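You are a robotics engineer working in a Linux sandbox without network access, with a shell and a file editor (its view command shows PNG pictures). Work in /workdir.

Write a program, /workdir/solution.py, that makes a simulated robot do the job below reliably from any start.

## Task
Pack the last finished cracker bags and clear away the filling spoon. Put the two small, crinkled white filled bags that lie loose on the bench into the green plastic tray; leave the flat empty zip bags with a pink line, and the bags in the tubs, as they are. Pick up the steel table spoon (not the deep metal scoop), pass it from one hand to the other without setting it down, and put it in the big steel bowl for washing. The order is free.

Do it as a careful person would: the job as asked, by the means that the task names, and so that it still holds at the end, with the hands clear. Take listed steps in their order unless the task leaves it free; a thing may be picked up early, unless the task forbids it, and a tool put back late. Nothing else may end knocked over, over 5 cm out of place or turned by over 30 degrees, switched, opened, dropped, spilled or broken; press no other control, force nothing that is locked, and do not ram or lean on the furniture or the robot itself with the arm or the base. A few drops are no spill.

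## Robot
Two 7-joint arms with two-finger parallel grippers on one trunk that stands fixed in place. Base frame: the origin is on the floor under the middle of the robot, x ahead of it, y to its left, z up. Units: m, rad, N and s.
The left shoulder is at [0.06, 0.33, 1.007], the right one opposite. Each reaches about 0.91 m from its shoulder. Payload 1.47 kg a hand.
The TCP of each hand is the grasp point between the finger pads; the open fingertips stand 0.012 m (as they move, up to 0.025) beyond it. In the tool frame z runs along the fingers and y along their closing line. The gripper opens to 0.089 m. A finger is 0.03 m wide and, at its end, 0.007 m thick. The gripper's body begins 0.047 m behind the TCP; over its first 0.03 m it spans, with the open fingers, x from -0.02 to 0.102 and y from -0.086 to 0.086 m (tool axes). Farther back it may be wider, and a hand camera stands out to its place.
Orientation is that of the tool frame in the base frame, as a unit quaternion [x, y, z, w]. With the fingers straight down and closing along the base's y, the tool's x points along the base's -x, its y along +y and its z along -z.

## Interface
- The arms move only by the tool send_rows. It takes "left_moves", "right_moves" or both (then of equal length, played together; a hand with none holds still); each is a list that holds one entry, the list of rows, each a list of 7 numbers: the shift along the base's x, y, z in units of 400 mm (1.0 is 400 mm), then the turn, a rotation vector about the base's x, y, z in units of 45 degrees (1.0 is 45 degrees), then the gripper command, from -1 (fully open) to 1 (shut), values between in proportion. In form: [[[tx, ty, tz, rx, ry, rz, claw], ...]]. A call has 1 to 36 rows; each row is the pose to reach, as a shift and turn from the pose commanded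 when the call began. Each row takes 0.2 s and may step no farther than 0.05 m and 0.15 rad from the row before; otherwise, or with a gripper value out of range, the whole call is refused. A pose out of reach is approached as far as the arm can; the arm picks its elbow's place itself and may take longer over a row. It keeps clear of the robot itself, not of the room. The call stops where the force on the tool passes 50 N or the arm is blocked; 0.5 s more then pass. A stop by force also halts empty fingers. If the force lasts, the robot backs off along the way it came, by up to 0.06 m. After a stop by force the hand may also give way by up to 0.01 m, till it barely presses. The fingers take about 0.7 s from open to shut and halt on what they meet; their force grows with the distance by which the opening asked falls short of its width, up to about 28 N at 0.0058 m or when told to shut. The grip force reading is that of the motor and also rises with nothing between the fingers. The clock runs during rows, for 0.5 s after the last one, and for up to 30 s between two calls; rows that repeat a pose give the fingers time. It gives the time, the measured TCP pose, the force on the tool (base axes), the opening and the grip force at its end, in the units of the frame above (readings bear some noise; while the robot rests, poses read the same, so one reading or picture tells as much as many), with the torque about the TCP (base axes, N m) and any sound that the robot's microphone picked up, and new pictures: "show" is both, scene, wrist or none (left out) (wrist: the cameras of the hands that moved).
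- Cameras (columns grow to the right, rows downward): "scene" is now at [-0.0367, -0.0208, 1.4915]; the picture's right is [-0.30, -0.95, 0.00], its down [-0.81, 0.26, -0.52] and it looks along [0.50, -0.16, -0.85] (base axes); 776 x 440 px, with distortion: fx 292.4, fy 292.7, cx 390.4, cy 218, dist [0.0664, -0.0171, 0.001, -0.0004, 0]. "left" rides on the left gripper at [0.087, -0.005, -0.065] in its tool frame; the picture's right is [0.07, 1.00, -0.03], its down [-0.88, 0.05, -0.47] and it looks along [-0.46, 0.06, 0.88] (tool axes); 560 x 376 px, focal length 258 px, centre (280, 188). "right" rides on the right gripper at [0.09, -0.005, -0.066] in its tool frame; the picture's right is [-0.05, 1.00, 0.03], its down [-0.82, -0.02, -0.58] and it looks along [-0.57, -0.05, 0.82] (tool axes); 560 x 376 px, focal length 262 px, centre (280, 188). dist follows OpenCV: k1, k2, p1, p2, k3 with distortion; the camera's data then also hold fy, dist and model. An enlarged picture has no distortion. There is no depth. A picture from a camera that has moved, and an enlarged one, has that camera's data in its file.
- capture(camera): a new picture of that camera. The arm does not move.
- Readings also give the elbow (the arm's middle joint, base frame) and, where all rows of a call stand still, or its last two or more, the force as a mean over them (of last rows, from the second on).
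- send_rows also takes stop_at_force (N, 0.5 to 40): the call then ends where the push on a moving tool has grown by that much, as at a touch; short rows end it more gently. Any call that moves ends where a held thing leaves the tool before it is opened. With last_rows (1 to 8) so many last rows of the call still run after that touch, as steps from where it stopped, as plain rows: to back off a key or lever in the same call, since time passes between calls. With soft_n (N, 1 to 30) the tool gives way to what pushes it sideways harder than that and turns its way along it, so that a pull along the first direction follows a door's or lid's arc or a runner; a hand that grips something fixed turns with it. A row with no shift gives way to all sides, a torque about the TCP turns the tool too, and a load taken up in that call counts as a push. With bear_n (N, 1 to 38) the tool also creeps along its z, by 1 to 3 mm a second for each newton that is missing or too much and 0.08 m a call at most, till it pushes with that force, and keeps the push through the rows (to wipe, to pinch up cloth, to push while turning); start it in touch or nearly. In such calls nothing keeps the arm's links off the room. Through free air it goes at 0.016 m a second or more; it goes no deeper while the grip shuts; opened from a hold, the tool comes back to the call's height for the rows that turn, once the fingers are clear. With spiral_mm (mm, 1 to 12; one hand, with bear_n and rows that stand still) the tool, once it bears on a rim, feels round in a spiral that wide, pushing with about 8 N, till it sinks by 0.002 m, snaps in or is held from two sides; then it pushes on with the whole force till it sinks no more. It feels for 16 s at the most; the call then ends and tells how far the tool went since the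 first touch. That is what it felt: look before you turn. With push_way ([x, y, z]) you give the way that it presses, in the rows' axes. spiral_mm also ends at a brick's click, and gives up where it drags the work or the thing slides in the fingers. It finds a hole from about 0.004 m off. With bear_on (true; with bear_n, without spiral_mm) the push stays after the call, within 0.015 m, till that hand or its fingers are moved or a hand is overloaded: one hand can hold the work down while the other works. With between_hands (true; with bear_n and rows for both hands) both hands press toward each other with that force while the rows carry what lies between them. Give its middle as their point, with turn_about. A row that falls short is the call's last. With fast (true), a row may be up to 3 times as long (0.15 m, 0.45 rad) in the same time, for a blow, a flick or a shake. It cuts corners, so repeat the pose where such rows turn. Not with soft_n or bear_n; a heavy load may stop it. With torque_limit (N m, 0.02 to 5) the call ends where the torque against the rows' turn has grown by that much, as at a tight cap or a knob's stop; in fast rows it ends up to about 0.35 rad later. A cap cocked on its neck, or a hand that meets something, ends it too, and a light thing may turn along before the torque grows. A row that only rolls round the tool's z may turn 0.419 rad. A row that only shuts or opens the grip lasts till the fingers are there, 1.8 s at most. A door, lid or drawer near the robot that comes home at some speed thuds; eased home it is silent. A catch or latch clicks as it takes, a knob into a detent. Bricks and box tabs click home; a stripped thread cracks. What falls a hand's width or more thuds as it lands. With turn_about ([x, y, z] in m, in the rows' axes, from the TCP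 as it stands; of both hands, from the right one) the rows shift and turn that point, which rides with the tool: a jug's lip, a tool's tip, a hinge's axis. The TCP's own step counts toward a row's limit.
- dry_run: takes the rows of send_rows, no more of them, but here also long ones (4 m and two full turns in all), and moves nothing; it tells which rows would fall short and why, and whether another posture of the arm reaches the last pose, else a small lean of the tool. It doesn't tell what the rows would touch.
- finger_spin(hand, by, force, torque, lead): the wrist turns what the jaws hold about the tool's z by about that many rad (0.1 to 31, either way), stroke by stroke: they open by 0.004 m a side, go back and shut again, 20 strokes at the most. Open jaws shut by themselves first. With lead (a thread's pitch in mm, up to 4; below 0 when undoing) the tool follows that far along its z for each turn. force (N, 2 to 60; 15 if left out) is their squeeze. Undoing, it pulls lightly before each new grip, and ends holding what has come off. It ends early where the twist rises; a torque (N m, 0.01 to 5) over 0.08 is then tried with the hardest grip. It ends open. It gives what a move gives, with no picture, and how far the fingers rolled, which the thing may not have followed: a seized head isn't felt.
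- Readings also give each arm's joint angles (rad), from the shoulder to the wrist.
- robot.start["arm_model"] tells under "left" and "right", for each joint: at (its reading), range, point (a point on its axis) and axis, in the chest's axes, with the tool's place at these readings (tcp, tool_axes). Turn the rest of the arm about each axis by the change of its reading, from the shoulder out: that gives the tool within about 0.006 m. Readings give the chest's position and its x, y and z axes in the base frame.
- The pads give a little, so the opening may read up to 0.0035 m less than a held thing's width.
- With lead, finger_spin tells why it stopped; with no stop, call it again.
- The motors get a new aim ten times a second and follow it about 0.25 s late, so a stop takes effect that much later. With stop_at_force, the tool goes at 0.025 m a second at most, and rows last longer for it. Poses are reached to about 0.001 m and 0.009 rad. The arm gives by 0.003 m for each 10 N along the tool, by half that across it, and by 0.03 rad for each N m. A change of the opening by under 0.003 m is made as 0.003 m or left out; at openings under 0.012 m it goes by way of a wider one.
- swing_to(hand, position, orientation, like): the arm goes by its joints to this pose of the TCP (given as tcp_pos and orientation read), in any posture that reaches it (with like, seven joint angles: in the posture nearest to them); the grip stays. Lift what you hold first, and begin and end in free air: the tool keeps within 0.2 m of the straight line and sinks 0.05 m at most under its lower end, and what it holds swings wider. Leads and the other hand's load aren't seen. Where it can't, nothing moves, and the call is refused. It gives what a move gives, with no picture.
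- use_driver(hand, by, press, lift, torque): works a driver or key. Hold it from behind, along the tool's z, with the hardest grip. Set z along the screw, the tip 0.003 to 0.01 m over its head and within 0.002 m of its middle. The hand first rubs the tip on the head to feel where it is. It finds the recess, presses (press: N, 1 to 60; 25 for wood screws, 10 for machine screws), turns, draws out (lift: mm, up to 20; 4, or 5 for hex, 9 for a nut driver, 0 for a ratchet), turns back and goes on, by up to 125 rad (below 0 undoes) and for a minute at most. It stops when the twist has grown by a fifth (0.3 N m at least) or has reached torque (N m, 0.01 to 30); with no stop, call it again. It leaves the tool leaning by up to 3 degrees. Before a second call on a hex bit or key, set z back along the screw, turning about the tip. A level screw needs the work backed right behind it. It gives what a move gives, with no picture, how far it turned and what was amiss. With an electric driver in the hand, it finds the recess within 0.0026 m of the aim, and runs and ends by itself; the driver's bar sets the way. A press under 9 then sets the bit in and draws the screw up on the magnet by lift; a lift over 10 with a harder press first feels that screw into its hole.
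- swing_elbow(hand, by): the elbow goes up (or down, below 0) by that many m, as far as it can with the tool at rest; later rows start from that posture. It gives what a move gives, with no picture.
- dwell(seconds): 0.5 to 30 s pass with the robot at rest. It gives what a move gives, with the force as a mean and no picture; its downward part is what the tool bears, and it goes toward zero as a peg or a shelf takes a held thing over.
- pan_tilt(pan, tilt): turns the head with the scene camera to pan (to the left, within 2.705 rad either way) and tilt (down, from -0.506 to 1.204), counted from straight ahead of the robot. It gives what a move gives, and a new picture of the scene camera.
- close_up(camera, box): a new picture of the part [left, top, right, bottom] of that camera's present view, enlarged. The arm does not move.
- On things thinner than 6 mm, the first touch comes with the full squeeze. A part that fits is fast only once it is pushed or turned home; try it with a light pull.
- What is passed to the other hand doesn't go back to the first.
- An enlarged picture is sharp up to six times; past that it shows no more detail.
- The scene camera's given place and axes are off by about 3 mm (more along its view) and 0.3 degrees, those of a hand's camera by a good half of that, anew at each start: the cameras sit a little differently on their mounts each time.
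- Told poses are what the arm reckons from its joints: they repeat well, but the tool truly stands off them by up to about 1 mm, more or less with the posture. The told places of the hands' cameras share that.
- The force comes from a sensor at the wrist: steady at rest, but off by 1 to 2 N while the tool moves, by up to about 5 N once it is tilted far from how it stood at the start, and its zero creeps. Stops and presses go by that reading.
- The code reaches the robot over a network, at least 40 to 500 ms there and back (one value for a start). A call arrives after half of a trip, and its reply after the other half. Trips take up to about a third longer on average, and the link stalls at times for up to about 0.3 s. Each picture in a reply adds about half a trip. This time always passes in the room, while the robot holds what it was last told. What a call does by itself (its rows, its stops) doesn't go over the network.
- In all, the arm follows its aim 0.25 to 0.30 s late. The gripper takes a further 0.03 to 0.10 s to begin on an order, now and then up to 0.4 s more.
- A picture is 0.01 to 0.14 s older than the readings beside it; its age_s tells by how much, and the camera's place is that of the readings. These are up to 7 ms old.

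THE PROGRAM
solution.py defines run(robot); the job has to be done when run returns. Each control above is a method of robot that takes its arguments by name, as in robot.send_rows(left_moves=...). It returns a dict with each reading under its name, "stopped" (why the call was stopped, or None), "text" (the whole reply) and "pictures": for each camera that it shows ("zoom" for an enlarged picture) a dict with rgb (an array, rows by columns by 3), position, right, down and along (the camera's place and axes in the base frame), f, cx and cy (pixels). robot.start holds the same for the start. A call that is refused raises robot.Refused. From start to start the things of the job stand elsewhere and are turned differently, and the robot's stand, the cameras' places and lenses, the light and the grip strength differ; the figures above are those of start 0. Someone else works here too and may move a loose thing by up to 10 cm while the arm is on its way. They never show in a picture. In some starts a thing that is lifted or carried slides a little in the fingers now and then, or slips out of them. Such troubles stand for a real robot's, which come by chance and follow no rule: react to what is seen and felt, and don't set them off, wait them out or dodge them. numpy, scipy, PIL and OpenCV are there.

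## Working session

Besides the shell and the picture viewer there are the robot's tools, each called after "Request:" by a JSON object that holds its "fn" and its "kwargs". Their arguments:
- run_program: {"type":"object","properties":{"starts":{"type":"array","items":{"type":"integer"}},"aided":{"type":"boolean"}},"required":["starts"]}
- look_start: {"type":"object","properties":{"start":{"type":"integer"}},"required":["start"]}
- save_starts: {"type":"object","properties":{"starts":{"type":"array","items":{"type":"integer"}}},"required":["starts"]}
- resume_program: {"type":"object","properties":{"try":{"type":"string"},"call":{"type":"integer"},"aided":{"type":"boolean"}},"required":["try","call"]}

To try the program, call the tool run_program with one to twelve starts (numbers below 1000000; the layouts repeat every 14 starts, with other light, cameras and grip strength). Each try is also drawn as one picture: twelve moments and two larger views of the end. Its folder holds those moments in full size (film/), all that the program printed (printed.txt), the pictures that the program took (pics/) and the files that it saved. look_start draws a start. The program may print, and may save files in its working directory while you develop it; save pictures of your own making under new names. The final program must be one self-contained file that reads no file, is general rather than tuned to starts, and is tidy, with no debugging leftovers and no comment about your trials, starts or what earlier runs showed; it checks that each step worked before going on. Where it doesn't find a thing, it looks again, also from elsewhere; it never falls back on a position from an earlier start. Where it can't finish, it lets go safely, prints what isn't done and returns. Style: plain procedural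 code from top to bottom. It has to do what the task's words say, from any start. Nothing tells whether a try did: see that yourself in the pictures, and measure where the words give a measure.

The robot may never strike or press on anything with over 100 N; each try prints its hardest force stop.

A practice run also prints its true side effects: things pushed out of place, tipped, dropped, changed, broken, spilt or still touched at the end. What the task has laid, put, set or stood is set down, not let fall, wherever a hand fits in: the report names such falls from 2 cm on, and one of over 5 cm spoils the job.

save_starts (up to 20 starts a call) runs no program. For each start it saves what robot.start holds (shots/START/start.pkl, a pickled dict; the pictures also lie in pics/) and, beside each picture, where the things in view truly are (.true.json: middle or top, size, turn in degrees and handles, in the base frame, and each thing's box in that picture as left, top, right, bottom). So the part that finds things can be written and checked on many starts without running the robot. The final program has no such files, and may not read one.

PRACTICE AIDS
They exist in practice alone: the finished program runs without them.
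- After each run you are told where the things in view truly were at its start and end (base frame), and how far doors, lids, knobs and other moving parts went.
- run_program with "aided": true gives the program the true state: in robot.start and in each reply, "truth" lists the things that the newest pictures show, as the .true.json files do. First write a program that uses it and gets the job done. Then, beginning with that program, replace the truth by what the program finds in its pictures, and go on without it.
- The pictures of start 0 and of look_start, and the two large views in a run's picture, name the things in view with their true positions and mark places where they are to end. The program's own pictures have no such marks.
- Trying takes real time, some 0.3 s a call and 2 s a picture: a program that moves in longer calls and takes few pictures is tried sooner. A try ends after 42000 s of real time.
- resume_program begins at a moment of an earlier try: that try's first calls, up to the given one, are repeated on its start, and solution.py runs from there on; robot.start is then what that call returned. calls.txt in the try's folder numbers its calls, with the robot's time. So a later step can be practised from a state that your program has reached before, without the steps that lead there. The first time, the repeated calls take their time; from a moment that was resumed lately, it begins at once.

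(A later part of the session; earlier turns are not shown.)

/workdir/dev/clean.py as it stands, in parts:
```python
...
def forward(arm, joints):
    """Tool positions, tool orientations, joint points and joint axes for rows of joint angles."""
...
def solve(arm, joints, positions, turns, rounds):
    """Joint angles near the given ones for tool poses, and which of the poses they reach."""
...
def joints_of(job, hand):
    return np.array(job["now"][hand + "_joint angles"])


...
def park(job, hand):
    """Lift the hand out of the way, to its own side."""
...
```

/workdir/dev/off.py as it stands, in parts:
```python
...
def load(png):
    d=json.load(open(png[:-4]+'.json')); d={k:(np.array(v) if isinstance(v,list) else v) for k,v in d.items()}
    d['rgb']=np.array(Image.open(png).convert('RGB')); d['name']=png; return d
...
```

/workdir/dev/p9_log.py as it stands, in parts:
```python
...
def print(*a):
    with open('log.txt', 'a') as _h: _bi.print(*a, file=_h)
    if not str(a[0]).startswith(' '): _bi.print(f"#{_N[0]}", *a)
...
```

```bash
cd /workdir/dev && cat p3_see.py
```

```text
# ---------------------------------------------------------------- seeing

def ramp(values, low, high):
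    return np.clip((values - low) / (high - low), 0, 1)


def project(view, points):
    """Pixel places of points; those outside the lens's field land off the picture."""
    offsets = points - view["position"]
    depth = offsets @ view["along"]
    in_field = depth > 0.45 * np.linalg.norm(offsets, axis=-1)
    x, y = (offsets @ view[axis] / np.where(in_field, depth, 1) for axis in ("right", "down"))
    k1, k2, p1, p2, k3 = view["dist"]
    r2 = x * x + y * y
    gain = 1 + r2 * (k1 + r2 * (k2 + r2 * k3))
    column = view["cx"] + view["f"] * (x * gain + 2 * p1 * x * y + p2 * (r2 + 2 * x * x))
    row = view["cy"] + view["fy"] * (y * gain + 2 * p2 * x * y + p1 * (r2 + 2 * y * y))
    return np.where(in_field[..., None], np.stack([column, row], -1), -9).astype(np.float32)


def make_view(job, picture):
    """A picture with its colour classes, and a mask of the pixels that the robot doesn't hide."""
    view = {"fy": picture["f"], "dist": np.zeros(5), **picture}
    height, width = view["rgb"].shape[:2]
    pixels = np.stack(np.meshgrid(np.arange(width), np.arange(height)), -1).astype(np.float32)
    matrix = np.array([[view["f"], 0, view["cx"]], [0, view["fy"], view["cy"]], [0, 0, 1]])
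    plane = cv2.undistortPoints(pixels.reshape(-1, 1, 2), matrix, np.array(view["dist"], float))
    rays = plane.reshape(height, width, 2) @ np.array([view["right"], view["down"]]) + view["along"]
    rays = (rays / np.linalg.norm(rays, axis=2, keepdims=True)).astype(np.float32)
    seen = np.ones((height, width), bool)
    for hand in HANDS:
        for centre, radius in zip(*balls_now(job, hand)):
            offset = (centre - view["position"]).astype(np.float32)
            distance = np.linalg.norm(offset)
            if distance > 1.1 * radius + 0.03:
                seen &= rays @ offset < np.sqrt(distance ** 2 - (1.1 * radius + 0.002) ** 2)
    colour = cv2.GaussianBlur(view["rgb"].astype(np.float32), (0, 0), 0.7)
    tone = np.log(colour + 12)
    red, green, blue = np.moveaxis(tone, 2, 0)
    view["seen"], view["tone"] = seen.astype(np.float32), tone
    view["green"] = ramp(green - (red + blue) / 2, 0.12, 0.24)
    view["grey"] = ramp(np.ptp(tone, axis=2), 0.45, 0.30) * ramp(colour.mean(2), 45, 70) * (1 - view["green"])
    view["white"] = ramp(colour.min(2), 85, 120) * ramp(np.ptp(tone, axis=2), 0.45, 0.30)
    redness = red - green
    view["pink"] = ramp(redness - cv2.medianBlur(redness, 5), 0.03, 0.08) * ramp(colour[..., 0], 110, 140)
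    return view


def look(job, camera):
    return make_view(job, command(job, "capture", camera=camera)["pictures"][camera])


def look_with_head(job, target):
    offset = target - job["head"]
    tilt = np.clip(np.arctan2(-offset[2], np.hypot(offset[0], offset[1])), -0.5, 1.2)
    command(job, "pan_tilt", pan=float(np.arctan2(offset[1], offset[0])), tilt=float(tilt))
    return look(job, "scene")


def look_from_above(job, hand, target, distance=0.45):
    """Bring a hand's camera over a place, as steeply as the arm allows, and take a picture."""
    lens, sight = job["cameras"][hand]
    yaw, lean, distances = every(np.radians(np.arange(0, 360, 20)), np.radians(np.arange(-45, 76, 15)),
                                 distance + np.array([0, 0.08, 0.16, 0.28]))
    turns = hand_down(yaw, lean)
    sights = turns @ sight
    positions = target - distances[:, None] * sights - turns @ lens
    cost = strain(job, hand, positions, turns) + np.arccos(-sights[:, 2]) + 2 * distances + 0.3 * np.abs(lean)
    cost[positions[:, 2] < job["bench"] + distance - 0.13] = np.inf
    travel(job, hand, positions, turns, cost, "to a viewpoint")
    return look(job, hand)


def make_grid(centre, half, cell):
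    steps = np.arange(-round(half / cell), round(half / cell) + 1) * cell
    return np.stack(np.meshgrid(centre[0] + steps, centre[1] + steps), -1)


def flatten(view, grid, height, *layers):
    """Layers of a view as they appear on a level grid at a height."""
    pixels = project(view, at_height(grid, height))
    return [cv2.remap(view[layer], pixels, None, cv2.INTER_LINEAR) for layer in layers]


def correlate(image, kernel):
    return cv2.filter2D(image.astype(np.float32), -1, kernel.astype(np.float32), borderType=cv2.BORDER_CONSTANT)


def mean_under(image, kernel):
    return correlate(image, kernel / kernel.sum())


def kernel_axes(reach, cell, yaw):
    """Coordinates along and across a turned shape, for the cells of a kernel."""
    grid = make_grid((0, 0), reach, cell)
    return grid @ level(yaw)[:2], grid @ level(yaw + np.pi / 2)[:2]


def box_distance(along, across, length, width, corner=0.0):
    """Signed distance to the outline of a rectangle with round corners."""
    u, v = np.abs(along) - length / 2 + corner, np.abs(across) - width / 2 + corner
    return np.hypot(np.maximum(u, 0), np.maximum(v, 0)) + np.minimum(np.maximum(u, v), 0) - corner


def share_of(views, grid, cell, height, layer, radius):
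    """How much of the disc round each cell has a colour class, over all views."""
    total = weight = 0
    for view in views:
        values, seen = flatten(view, grid, height, layer, "seen")
        total, weight = total + values * seen, weight + seen
    disc = np.hypot(*kernel_axes(radius, cell, 0)) <= radius
    return mean_under(total, disc) / (mean_under(weight, disc) + 0.05)


def edge_field(views, grid, height, contrast):
    """Edges on a level grid, as complex numbers with twice their angle, and how many views see each cell."""
    edges = weight = 0
    for view in views:
        tone, seen = flatten(view, grid, height, "tone", "seen")
        seen = cv2.erode((seen > 0.99).astype(np.float32), np.ones((5, 5)))
        tone = cv2.GaussianBlur(tone, (0, 0), 0.8)
        doubled = (((cv2.Sobel(tone, -1, 1, 0) + 1j * cv2.Sobel(tone, -1, 0, 1)) / 8) ** 2).mean(2)
        edges, weight = edges + seen * doubled / (np.abs(doubled) + contrast ** 2), weight + seen
    return edges, weight


def outline_band(distance, cell):
    return ramp(np.abs(distance), 1.2 * cell, 0)


def outline_match(edges, distance, cell, part=1.0):
    """How well edges follow (a part of) the outline whose signed distance is given."""
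    band = outline_band(distance, cell) * part
    kernel = band / band.sum() * np.exp(2j * np.arctan2(*np.gradient(distance)))
    return correlate(edges.real, kernel.real) + correlate(edges.imag, kernel.imag)


def rim_scores(views, grid, cell, height, shapes, contrast=0.06):
    """For each shape (length, width, corner, yaw) and cell: how well the views' edges follow that rim."""
    edges, weight = edge_field(views, grid, height, contrast)
    scores = []
    for length, width, corner, yaw in shapes:
        distance = box_distance(*kernel_axes(np.hypot(length, width) / 2, cell, yaw), length, width, corner)
        scores.append(outline_match(edges, distance, cell) / (mean_under(weight, outline_band(distance, cell)) + 0.7))
    return np.array(scores)


def best_of(scores, grid):
    """The highest score, with the index of its shape and its place on the grid."""
    shape, row, column = np.unravel_index(scores.argmax(), scores.shape)
    return float(scores.max()), shape, grid[row, column]


def fit_rim(score_rims, views, near, heights, shapes):
    """The best fitting rim close to a place, as score, level place, height and shape."""
    grid = make_grid(near, 0.04 + max(shape[0] for shape in shapes) * 0.62, 0.003)
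    fits = []
    for height in heights:
        score, shape, place = best_of(score_rims(views, grid, 0.003, height, shapes) * (apart(grid, near) < 0.04), grid)
        fits.append((score, place, height, shapes[shape]))
    return max(fits, key=lambda fit: fit[0])


def circles(*radii):
    return [(2 * radius, 2 * radius, radius, 0.0) for radius in radii]


def bowl_scores(views, grid, cell, rim, shapes):
    return rim_scores(views, grid, cell, rim, shapes, contrast=0.15)


def find_bowl(job, views, centre, half):
    """The steel bowl: a round rim with grey inside it. Several views also tell its height."""
    grid, rim = make_grid(centre, half, 0.006), job["bench"] + BOWL_RIM
    scores = bowl_scores(views, grid, 0.006, rim, circles(0.97 * BOWL_RADIUS, 1.02 * BOWL_RADIUS))
    scores *= ramp(share_of(views, grid, 0.006, rim, "grey", 0.11), 0.1, 0.5)
    heights = [rim] if len(views) == 1 else rim + np.linspace(-0.016, 0.016, 9)
    score, place, height, _ = fit_rim(bowl_scores, views, best_of(scores, grid)[2], heights,
                                      circles(*BOWL_RADIUS * np.linspace(0.94, 1.06, 7)))
    if min(score, scores.max()) < 0.16:
        return None
    return {"place": np.append(place, height - BOWL_RIM), "held by": None}


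def tray_scores(views, grid, cell, rim, shapes):
    """The mean match of the tray's rim and of the outline of its floor."""
    floors = [(length - 0.029, width - 0.029, 0.015, yaw) for length, width, _, yaw in shapes]
    return (rim_scores(views, grid, cell, rim, shapes, contrast=0.035)
            + rim_scores(views, grid, cell, rim - TRAY_RIM + TRAY_FLOOR, floors, contrast=0.035)) / 2


def find_tray(job, views, centre, half):
    """The tray: a rectangular rim and floor with green inside."""
    grid, rim = make_grid(centre, half, 0.006), job["bench"] + TRAY_RIM
    shapes = [(TRAY_LENGTH, TRAY_WIDTH, 0.03, yaw) for yaw in np.radians(np.arange(0, 180, 4))]
    scores = tray_scores(views, grid, 0.006, rim, shapes)
    scores *= ramp(share_of(views, grid, 0.006, rim, "green", 0.13), 0.05, 0.3)
    _, shape, near = best_of(scores, grid)
    shapes = [(scale * TRAY_LENGTH, scale * TRAY_WIDTH, 0.03, shapes[shape][3] + turn)
              for scale in (0.96, 0.98, 1.0, 1.02, 1.04) for turn in np.radians([-2, -1, 0, 1, 2])]
    score, place, _, shape = fit_rim(tray_scores, views, near, rim + np.array([-0.004, 0, 0.004]), shapes)
    if min(score, scores.max()) < 0.2:
        return None
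    return {"place": np.append(place, job["bench"]), "size": np.array(shape[:2]), "yaw": shape[3]}


def find_tubs(job, views, centre, half):
    """The tall tubs: round rims high over the bench, with white below them."""
    grid, bench = make_grid(centre, half, 0.006), job["bench"]
    scores = np.vstack([rim_scores(views, grid, 0.006, bench + TUB_RIM + rise, circles(TUB_RADIUS))
                        for rise in (-0.01, 0.01)])
    scores *= ramp(share_of(views, grid, 0.006, bench + TUB_RIM - 0.03, "white", 0.09), 0.1, 0.6)
    scores *= ramp(share_of(views, grid, 0.006, bench + 0.04, "grey", 0.09), 0.2, 0.7)
    if job["bowl"]:
        scores *= apart(grid, job["bowl"]["place"]) > 0.2
    tubs = []
    while len(tubs) < 3 and scores.max() > 0.13:
        heights, shapes = bench + TUB_RIM + np.linspace(-0.02, 0.03, 6), circles(*np.linspace(0.125, 0.149, 5))
        _, place, height, shape = fit_rim(rim_scores, views, best_of(scores, grid)[2], heights, shapes)
        tubs.append({"place": np.append(place, bench), "radius": max(shape[2], TUB_RADIUS), "rim": height - bench})
        scores *= apart(grid, place) > 0.22
    return tubs


def open_to_view(job, view, grid, height):
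    """Which cells of a grid are not behind or in a tub or the bowl."""
    vessels = [(tub["place"], TUB_FOOT, tub["radius"], tub["rim"]) for tub in job["tubs"]]
    if job["bowl"]:
        vessels.append((job["bowl"]["place"], 0.06, BOWL_RADIUS + 0.004, BOWL_RIM))
    free = np.ones(grid.shape[:2], bool)
    for place, foot, top, rim in vessels:
        for part in np.linspace(0, 1, 9):
            share = (place[2] + part * rim - height) / (view["position"][2] - height)
            if share < 1:
                free &= apart(grid + share * (view["position"][:2] - grid), place) > foot + part * (top - foot)
    return free


def bag_scores(job, view, grid, cell, yaws):
    """For each turn and cell, the match of a filled bag: a white rectangle of its size without a pink line."""
    height = job["bench"] + BAG_SEAM
    white, pink, seen = flatten(view, grid, height, "white", "pink", "seen")
    seen = cv2.erode(((seen > 0.99) & open_to_view(job, view, grid, height)).astype(np.float32), np.ones((3, 3)))
    slopes = np.gradient(white) * seen
    scores = []
    for yaw in yaws:
        distance = box_distance(*kernel_axes(0.066, cell, yaw), BAG_LENGTH, BAG_WIDTH)
        inward = -ramp(np.abs(distance), 0.009, 0.001) * np.gradient(distance) / (2 * BAG_LENGTH + 2 * BAG_WIDTH)
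        flaws = mean_under((2 * (1 - white) + 10 * pink) * seen, distance < -0.007)
        scores.append(sum(map(correlate, slopes, inward)) - flaws)
    return np.array(scores)


def head_distance(along, across):
    """Roughly, the signed distance to the outline of the spoon's oval head."""
    return (np.hypot(along / 0.030, across / 0.0195) - 1) * 0.023


def spoon_scores(job, view, grid, cell, yaws):
    """For each turn and cell, the match of the spoon: a glinting oval head and a thin handle, on green."""
    height = job["bench"] + SPOON[-1, 2]
    edges = edge_field([view], grid, height, 0.04)[0] * open_to_view(job, view, grid, height)
    red, green, blue = np.moveaxis(flatten(view, grid, height, "tone")[0], 2, 0)
    greenness, reddish = np.clip(green - (red + blue) / 2, -0.05, 0.25), ramp(red - green, 0.15, 0.3)
    scores = []
    for yaw in yaws:
        along, across = kernel_axes(0.1, cell, yaw)
        head = head_distance(along - HEAD, across)
        handle = np.abs(across) - np.interp(along, SPOON[:, 0], SPOON[:, 1])
        stem = np.abs(along + 0.03) < 0.058
        on_head, on_handle, beside = head < -0.003, stem & (handle < 0), stem & (np.abs(handle - 0.008) < 0.004)
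        ground = np.minimum(mean_under(greenness, beside & (across > 0)), mean_under(greenness, beside & (across < 0)))
        shoulders = (np.abs(head - 0.012) < 0.005) & (along < 0.06) & (np.abs(across) > 0.012)
        glints, clutter = (mean_under(np.abs(edges), area) for area in (on_head, shoulders))
        score = 2 * ramp(glints, 0.2, 0.7) * ramp(glints - clutter, 0.1, 0.4)
        for outline, part, area in ((head, 1.0, on_head), (handle, stem, on_handle)):
            score *= np.sqrt(np.maximum(outline_match(edges, outline, cell, part), 0))
            score *= ramp(ground - mean_under(greenness, area), 0, 0.12) * ramp(mean_under(reddish, area), 0.4, 0.1)
        scores.append(score)
    return np.array(scores)


def over_tray(job, places, margin=0.0):
    return (np.abs(in_tray_frame(job["tray"], places)[..., :2]) < job["tray"]["size"] / 2 - margin).all(-1)


def find_loose(job, name, view, centre, half, least=0.62):
    """The bags or spoons that a view shows outside the tray and within reach, best first."""
    score_shapes, span = {"bag": (bag_scores, 180), "spoon": (spoon_scores, 360)}[name]
    grid, yaws = make_grid(centre, half, 0.0035), np.radians(np.arange(0, span, 5))
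    reach = np.min([apart(grid, arm["shoulder"]) for arm in job["arms"].values()], 0)
    scores = score_shapes(job, view, grid, 0.0035, yaws) * (reach < 0.86) * ~over_tray(job, at_height(grid, 0.0))
    hits = []
    for _ in range(3):
        score, shape, near = best_of(scores, grid)
        if score < least / 3:
            break
        scores *= apart(grid, near) > 0.04
        fine, turns = make_grid(near, 0.115, 0.0015), yaws[shape] + np.radians(np.arange(-4, 5))
        score, shape, place = best_of(score_shapes(job, view, fine, 0.0015, turns) * (apart(fine, near) < 0.015), fine)
        if score > least:
            hits.append({"place": at_height(place, job["bench"]), "yaw": turns[shape], "score": score})
    return sorted(hits, key=lambda hit: -hit["score"])


def view_from(view, position, turn, grip):
    """A view in the frame of a held thing, given the tool's pose in the room and in that frame."""
    frame = turn @ grip[1].T
    axes = {axis: view[axis] @ frame for axis in ("right", "down", "along")}
    return {**view, **axes, "position": (view["position"] - position) @ frame + grip[0]}


def fit_spoon_in_fingers(view, position, turn):
    """The best match of the spoon's head in front of a hand's fingers, and the tool's pose in the spoon's frame."""
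    grid, head = make_grid((HEAD, 0), 0.075, 0.0015), head_distance(*kernel_axes(0.045, 0.0015, 0))
    fits = []
    for tool in hand_down(0, np.radians(np.arange(-21, 76, 3))):
        offset = np.array([NECK - 0.015, 0, 0.013]) - tool @ [-0.015, 0, 0.012]
        edges, _ = edge_field([view_from(view, position, turn, (offset, tool))], grid, SPOON[-1, 2], 0.04)
        glints, clutter = (mean_under(np.abs(edges), area) for area in (head < 0, np.abs(head - 0.008) < 0.003))
        scores = (outline_match(edges, head, 0.0015) + glints / 2 - clutter) * (np.abs(grid[..., 1]) < 0.007)
        score, _, place = best_of(scores[None], grid)
        fits.append((score, (offset + [HEAD - place[0], 0, 0], tool)))
    return max(fits, key=lambda fit: fit[0])


def white_in_fingers(view, position, turn):
    """How much of the space between a hand's fingertips is white."""
    x, y, z = every(np.linspace(-0.025, 0.025, 12), np.linspace(-0.01, 0.01, 5), [0.016])
    pixels = project(view, position + np.column_stack([x, y, z])[None] @ turn.T)
    return cv2.remap(view["white"], pixels, None, cv2.INTER_LINEAR).mean()


def white_in_tray(job, view):
    """The places on the tray's floor that something white covers, one for each 4 mm square."""
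    grid = make_grid(job["tray"]["place"], 0.22, 0.004)
    places = at_height(grid, job["bench"])
    white, tone, seen = flatten(view, grid, job["bench"] + TRAY_FLOOR + BAG_SEAM, "white", "tone", "seen")
    tone = cv2.medianBlur(tone.min(2), 3) * over_tray(job, places, 0.012)
    bright = (white * seen > 0.5) & (tone > tone.max() - 0.3)
    return places[cv2.morphologyEx(bright.astype(np.uint8), cv2.MORPH_OPEN, np.ones((5, 5))) > 0]


def new_edges_in_bowl(job, before, after):
    """The area of the bowl's inside where a view shows edges that an earlier one from the same place doesn't."""
    place = job["bowl"]["place"]
    grid = make_grid(place, 0.09, 0.0015)
    (old, seen), (new, _) = (edge_field([view], grid, place[2] + 0.03, 0.06) for view in (before, after))
    gain = np.abs(new) - cv2.dilate(np.abs(old), np.ones((5, 5)))
    return np.count_nonzero((gain * seen > 0.3) & (apart(grid, place) < 0.075)) * 0.0015 ** 2
```

```bash
cd /workdir/dev && cat build.sh && cat > t9.py <<'EOF'
import pickle, numpy as np, sys
np.set_printoptions(precision=3, suppress=True, linewidth=200)
import clean as C
d = pickle.load(open('/workdir/runs/015_start66/v106_right.pkl','rb'))
job = d['job']; job['robot']=None
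print(job['now']['right_joint angles'], job['now']['right_elbow'], job['arms']['right']['range'])
arm = job['arms']['right']
q = C.joints_of(job,'right')[None]
tcp, tool, pts, axes = C.forward(arm,q)
print('stretch', np.linalg.norm(pts[0,5]-pts[0,1]), tcp, tool[0])
def follow(job, hand, route, step=0.035):
    pos, turns, last = route
    j = C.joints_of(job,hand)[None]
    for i in range(0,800,20):
        j, ok = C.solve(arm, j, pos[i:i+1], turns[i:i+1], 5)
        _,_,p,_ = C.forward(arm,j)
        print(i,pos[i], ok, j[0], round(float(np.linalg.norm(p[0,5]-p[0,1])),3))
C.follow = follow; C.untwist=lambda *a: None
C.park(job,'right')
EOF
python t9.py; grep -n "#107\|#111\|#110" ../runs/015_start66/log.txt
```

```text
#!/bin/bash
cd /workdir/dev
python - "$@" <<'PY'
import sys
parts=[open(f).read().strip('\n') for f in ('p1_head.py','p2_arm.py','p3_see.py','p4_job.py')]
s='\n\n\n'.join(parts)+'\n'
open('clean.py','w').write(s)
if 'final' not in sys.argv: s+=open('p9_log.py').read()
for a in sys.argv[1:]:
    if a.endswith('.py'): s+=open(a).read()
open('../solution.py','w').write(s); compile(s,'solution.py','exec'); print(len(s.splitlines()),'lines')
PY
[0.623, 1.62, 2.1, 1.321, -2.019, 2.046, -1.726] [0.272, -0.122, 1.019] [[-3.054  3.054]
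 [-2.025  2.059]
 [-3.054  3.054]
 [-0.052  3.159]
 [-3.054  3.054]
 [-1.658  3.107]
 [-3.054  3.054]]
stretch 0.5817167871164488 [[0.287 0.288 0.931]] [[-0.917 -0.34   0.208]
 [-0.332  0.94   0.075]
 [-0.221  0.    -0.975]]
0 [0.287 0.288 0.931] [ True] [ 0.624  1.62   2.099  1.322 -2.019  2.046 -1.725] 0.582
20 [0.284 0.282 0.947] [ True] [ 0.621  1.598  2.118  1.329 -2.002  2.074 -1.72 ] 0.58
40 [0.282 0.276 0.964] [ True] [ 0.619  1.575  2.137  1.334 -1.984  2.101 -1.715] 0.58
60 [0.28 0.27 0.98] [ True] [ 0.619  1.552  2.156  1.334 -1.967  2.128 -1.711] 0.58
80 [0.278 0.264 0.997] [ True] [ 0.62   1.527  2.175  1.331 -1.951  2.154 -1.708] 0.58
100 [0.276 0.258 1.013] [ True] [ 0.623  1.501  2.193  1.325 -1.935  2.179 -1.706] 0.581
120 [0.273 0.252 1.029] [ True] [ 0.625  1.474  2.212  1.317 -1.92   2.204 -1.704] 0.582
140 [0.279 0.219 1.033] [ True] [ 0.541  1.519  2.262  1.452 -1.882  2.262 -1.523] 0.562
160 [0.284 0.187 1.036] [ True] [ 0.469  1.562  2.311  1.568 -1.844  2.318 -1.349] 0.542
180 [0.29  0.154 1.04 ] [ True] [ 0.405  1.603  2.362  1.669 -1.803  2.374 -1.18 ] 0.524
200 [0.295 0.122 1.043] [ True] [ 0.348  1.642  2.412  1.757 -1.759  2.428 -1.015] 0.506
220 [0.301 0.089 1.047] [ True] [ 0.296  1.679  2.464  1.833 -1.71   2.481 -0.851] 0.491
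240 [0.306 0.057 1.05 ] [ True] [ 0.247  1.712  2.517  1.899 -1.657  2.533 -0.689] 0.476
260 [0.311 0.024 1.054] [ True] [ 0.201  1.741  2.569  1.954 -1.597  2.581 -0.528] 0.464
280 [ 0.317 -0.008  1.057] [ True] [ 0.155  1.765  2.621  2.    -1.531  2.626 -0.369] 0.454
300 [ 0.322 -0.041  1.061] [ True] [ 0.105  1.784  2.67   2.036 -1.459  2.665 -0.211] 0.445
320 [ 0.328 -0.073  1.064] [ True] [ 0.051  1.797  2.716  2.063 -1.383  2.696 -0.058] 0.439
340 [ 0.333 -0.106  1.068] [ True] [-0.012  1.804  2.755  2.082 -1.306  2.719  0.086] 0.434
360 [ 0.339 -0.138  1.071] [ True] [-0.083  1.807  2.789  2.093 -1.233  2.735  0.218] 0.432
380 [ 0.344 -0.171  1.075] [ True] [-0.162  1.807  2.818  2.098 -1.169  2.747  0.335] 0.431
400 [ 0.349 -0.203  1.078] [ True] [-0.245  1.806  2.842  2.096 -1.115  2.756  0.437] 0.431
420 [ 0.35  -0.227  1.082] [ True] [-0.32   1.796  2.85   2.094 -1.067  2.75   0.547] 0.432
440 [ 0.35  -0.251  1.085] [ True] [-0.398  1.787  2.856  2.088 -1.027  2.744  0.647] 0.433
460 [ 0.35  -0.275  1.089] [ True] [-0.476  1.777  2.862  2.078 -0.996  2.741  0.738] 0.435
480 [ 0.351 -0.299  1.092] [ True] [-0.553  1.768  2.867  2.065 -0.973  2.741  0.821] 0.438
500 [ 0.351 -0.323  1.096] [ True] [-0.628  1.758  2.871  2.048 -0.958  2.744  0.897] 0.443
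520 [ 0.352 -0.346  1.099] [ True] [-0.701  1.748  2.874  2.026 -0.952  2.749  0.967] 0.448
540 [ 0.352 -0.37   1.103] [ True] [-0.77   1.737  2.876  2.001 -0.955  2.758  1.031] 0.453
560 [ 0.353 -0.394  1.106] [ True] [-0.836  1.726  2.877  1.971 -0.966  2.769  1.089] 0.46
580 [ 0.353 -0.418  1.11 ] [ True] [-0.898  1.714  2.877  1.939 -0.987  2.782  1.142] 0.468
600 [ 0.353 -0.442  1.113] [ True] [-0.955  1.701  2.877  1.902 -1.018  2.796  1.19 ] 0.476
620 [ 0.354 -0.466  1.117] [ True] [-1.007  1.687  2.876  1.863 -1.059  2.811  1.232] 0.484
640 [ 0.354 -0.49   1.12 ] [ True] [-1.055  1.671  2.874  1.822 -1.11   2.827  1.268] 0.493
660 [ 0.355 -0.514  1.124] [ True] [-1.098  1.654  2.872  1.778 -1.173  2.841  1.297] 0.502
680 [ 0.355 -0.536  1.127] [ True] [-1.136  1.636  2.867  1.734 -1.242  2.852  1.319] 0.511
700 [ 0.355 -0.536  1.127] [ True] [-1.136  1.636  2.867  1.734 -1.242  2.852  1.319] 0.511
720 [ 0.355 -0.536  1.127] [ True] [-1.136  1.636  2.867  1.734 -1.242  2.852  1.319] 0.511
740 [ 0.355 -0.536  1.127] [ True] [-1.136  1.636  2.867  1.734 -1.242  2.852  1.319] 0.511
760 [ 0.355 -0.536  1.127] [ True] [-1.136  1.636  2.867  1.734 -1.242  2.852  1.319] 0.511
780 [ 0.355 -0.536  1.127] [ True] [-1.136  1.636  2.867  1.734 -1.242  2.852  1.319] 0.511
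215:  #107 t=311.2 send_rows  [travel<park<bring_bowl_and_lay_in<clear_spoon] R rows 36 p[0.2866, 0.2885, 0.9308] w0.0297 g0.1 F[-0.3, 0.4, 0.0] q7 -1.724 room 0.44 gap 0.028
225:  #110 t=318.1 send_rows  [recover] R rows 6 p[0.2803, 0.301, 0.9295] w0.0297 g0.0 F[-0.3, 0.1, 0.0] q7 -1.705 room 0.43 gap 0.021
229:  #111 t=319.2 send_rows  [travel<park<overview<search<clear_spoon] R rows 36 p[0.2803, 0.301, 0.9296] w0.0297 g0.0 F[-0.2, 0.0, 0.2] q7 -1.705 room 0.43 gap 0.021
```

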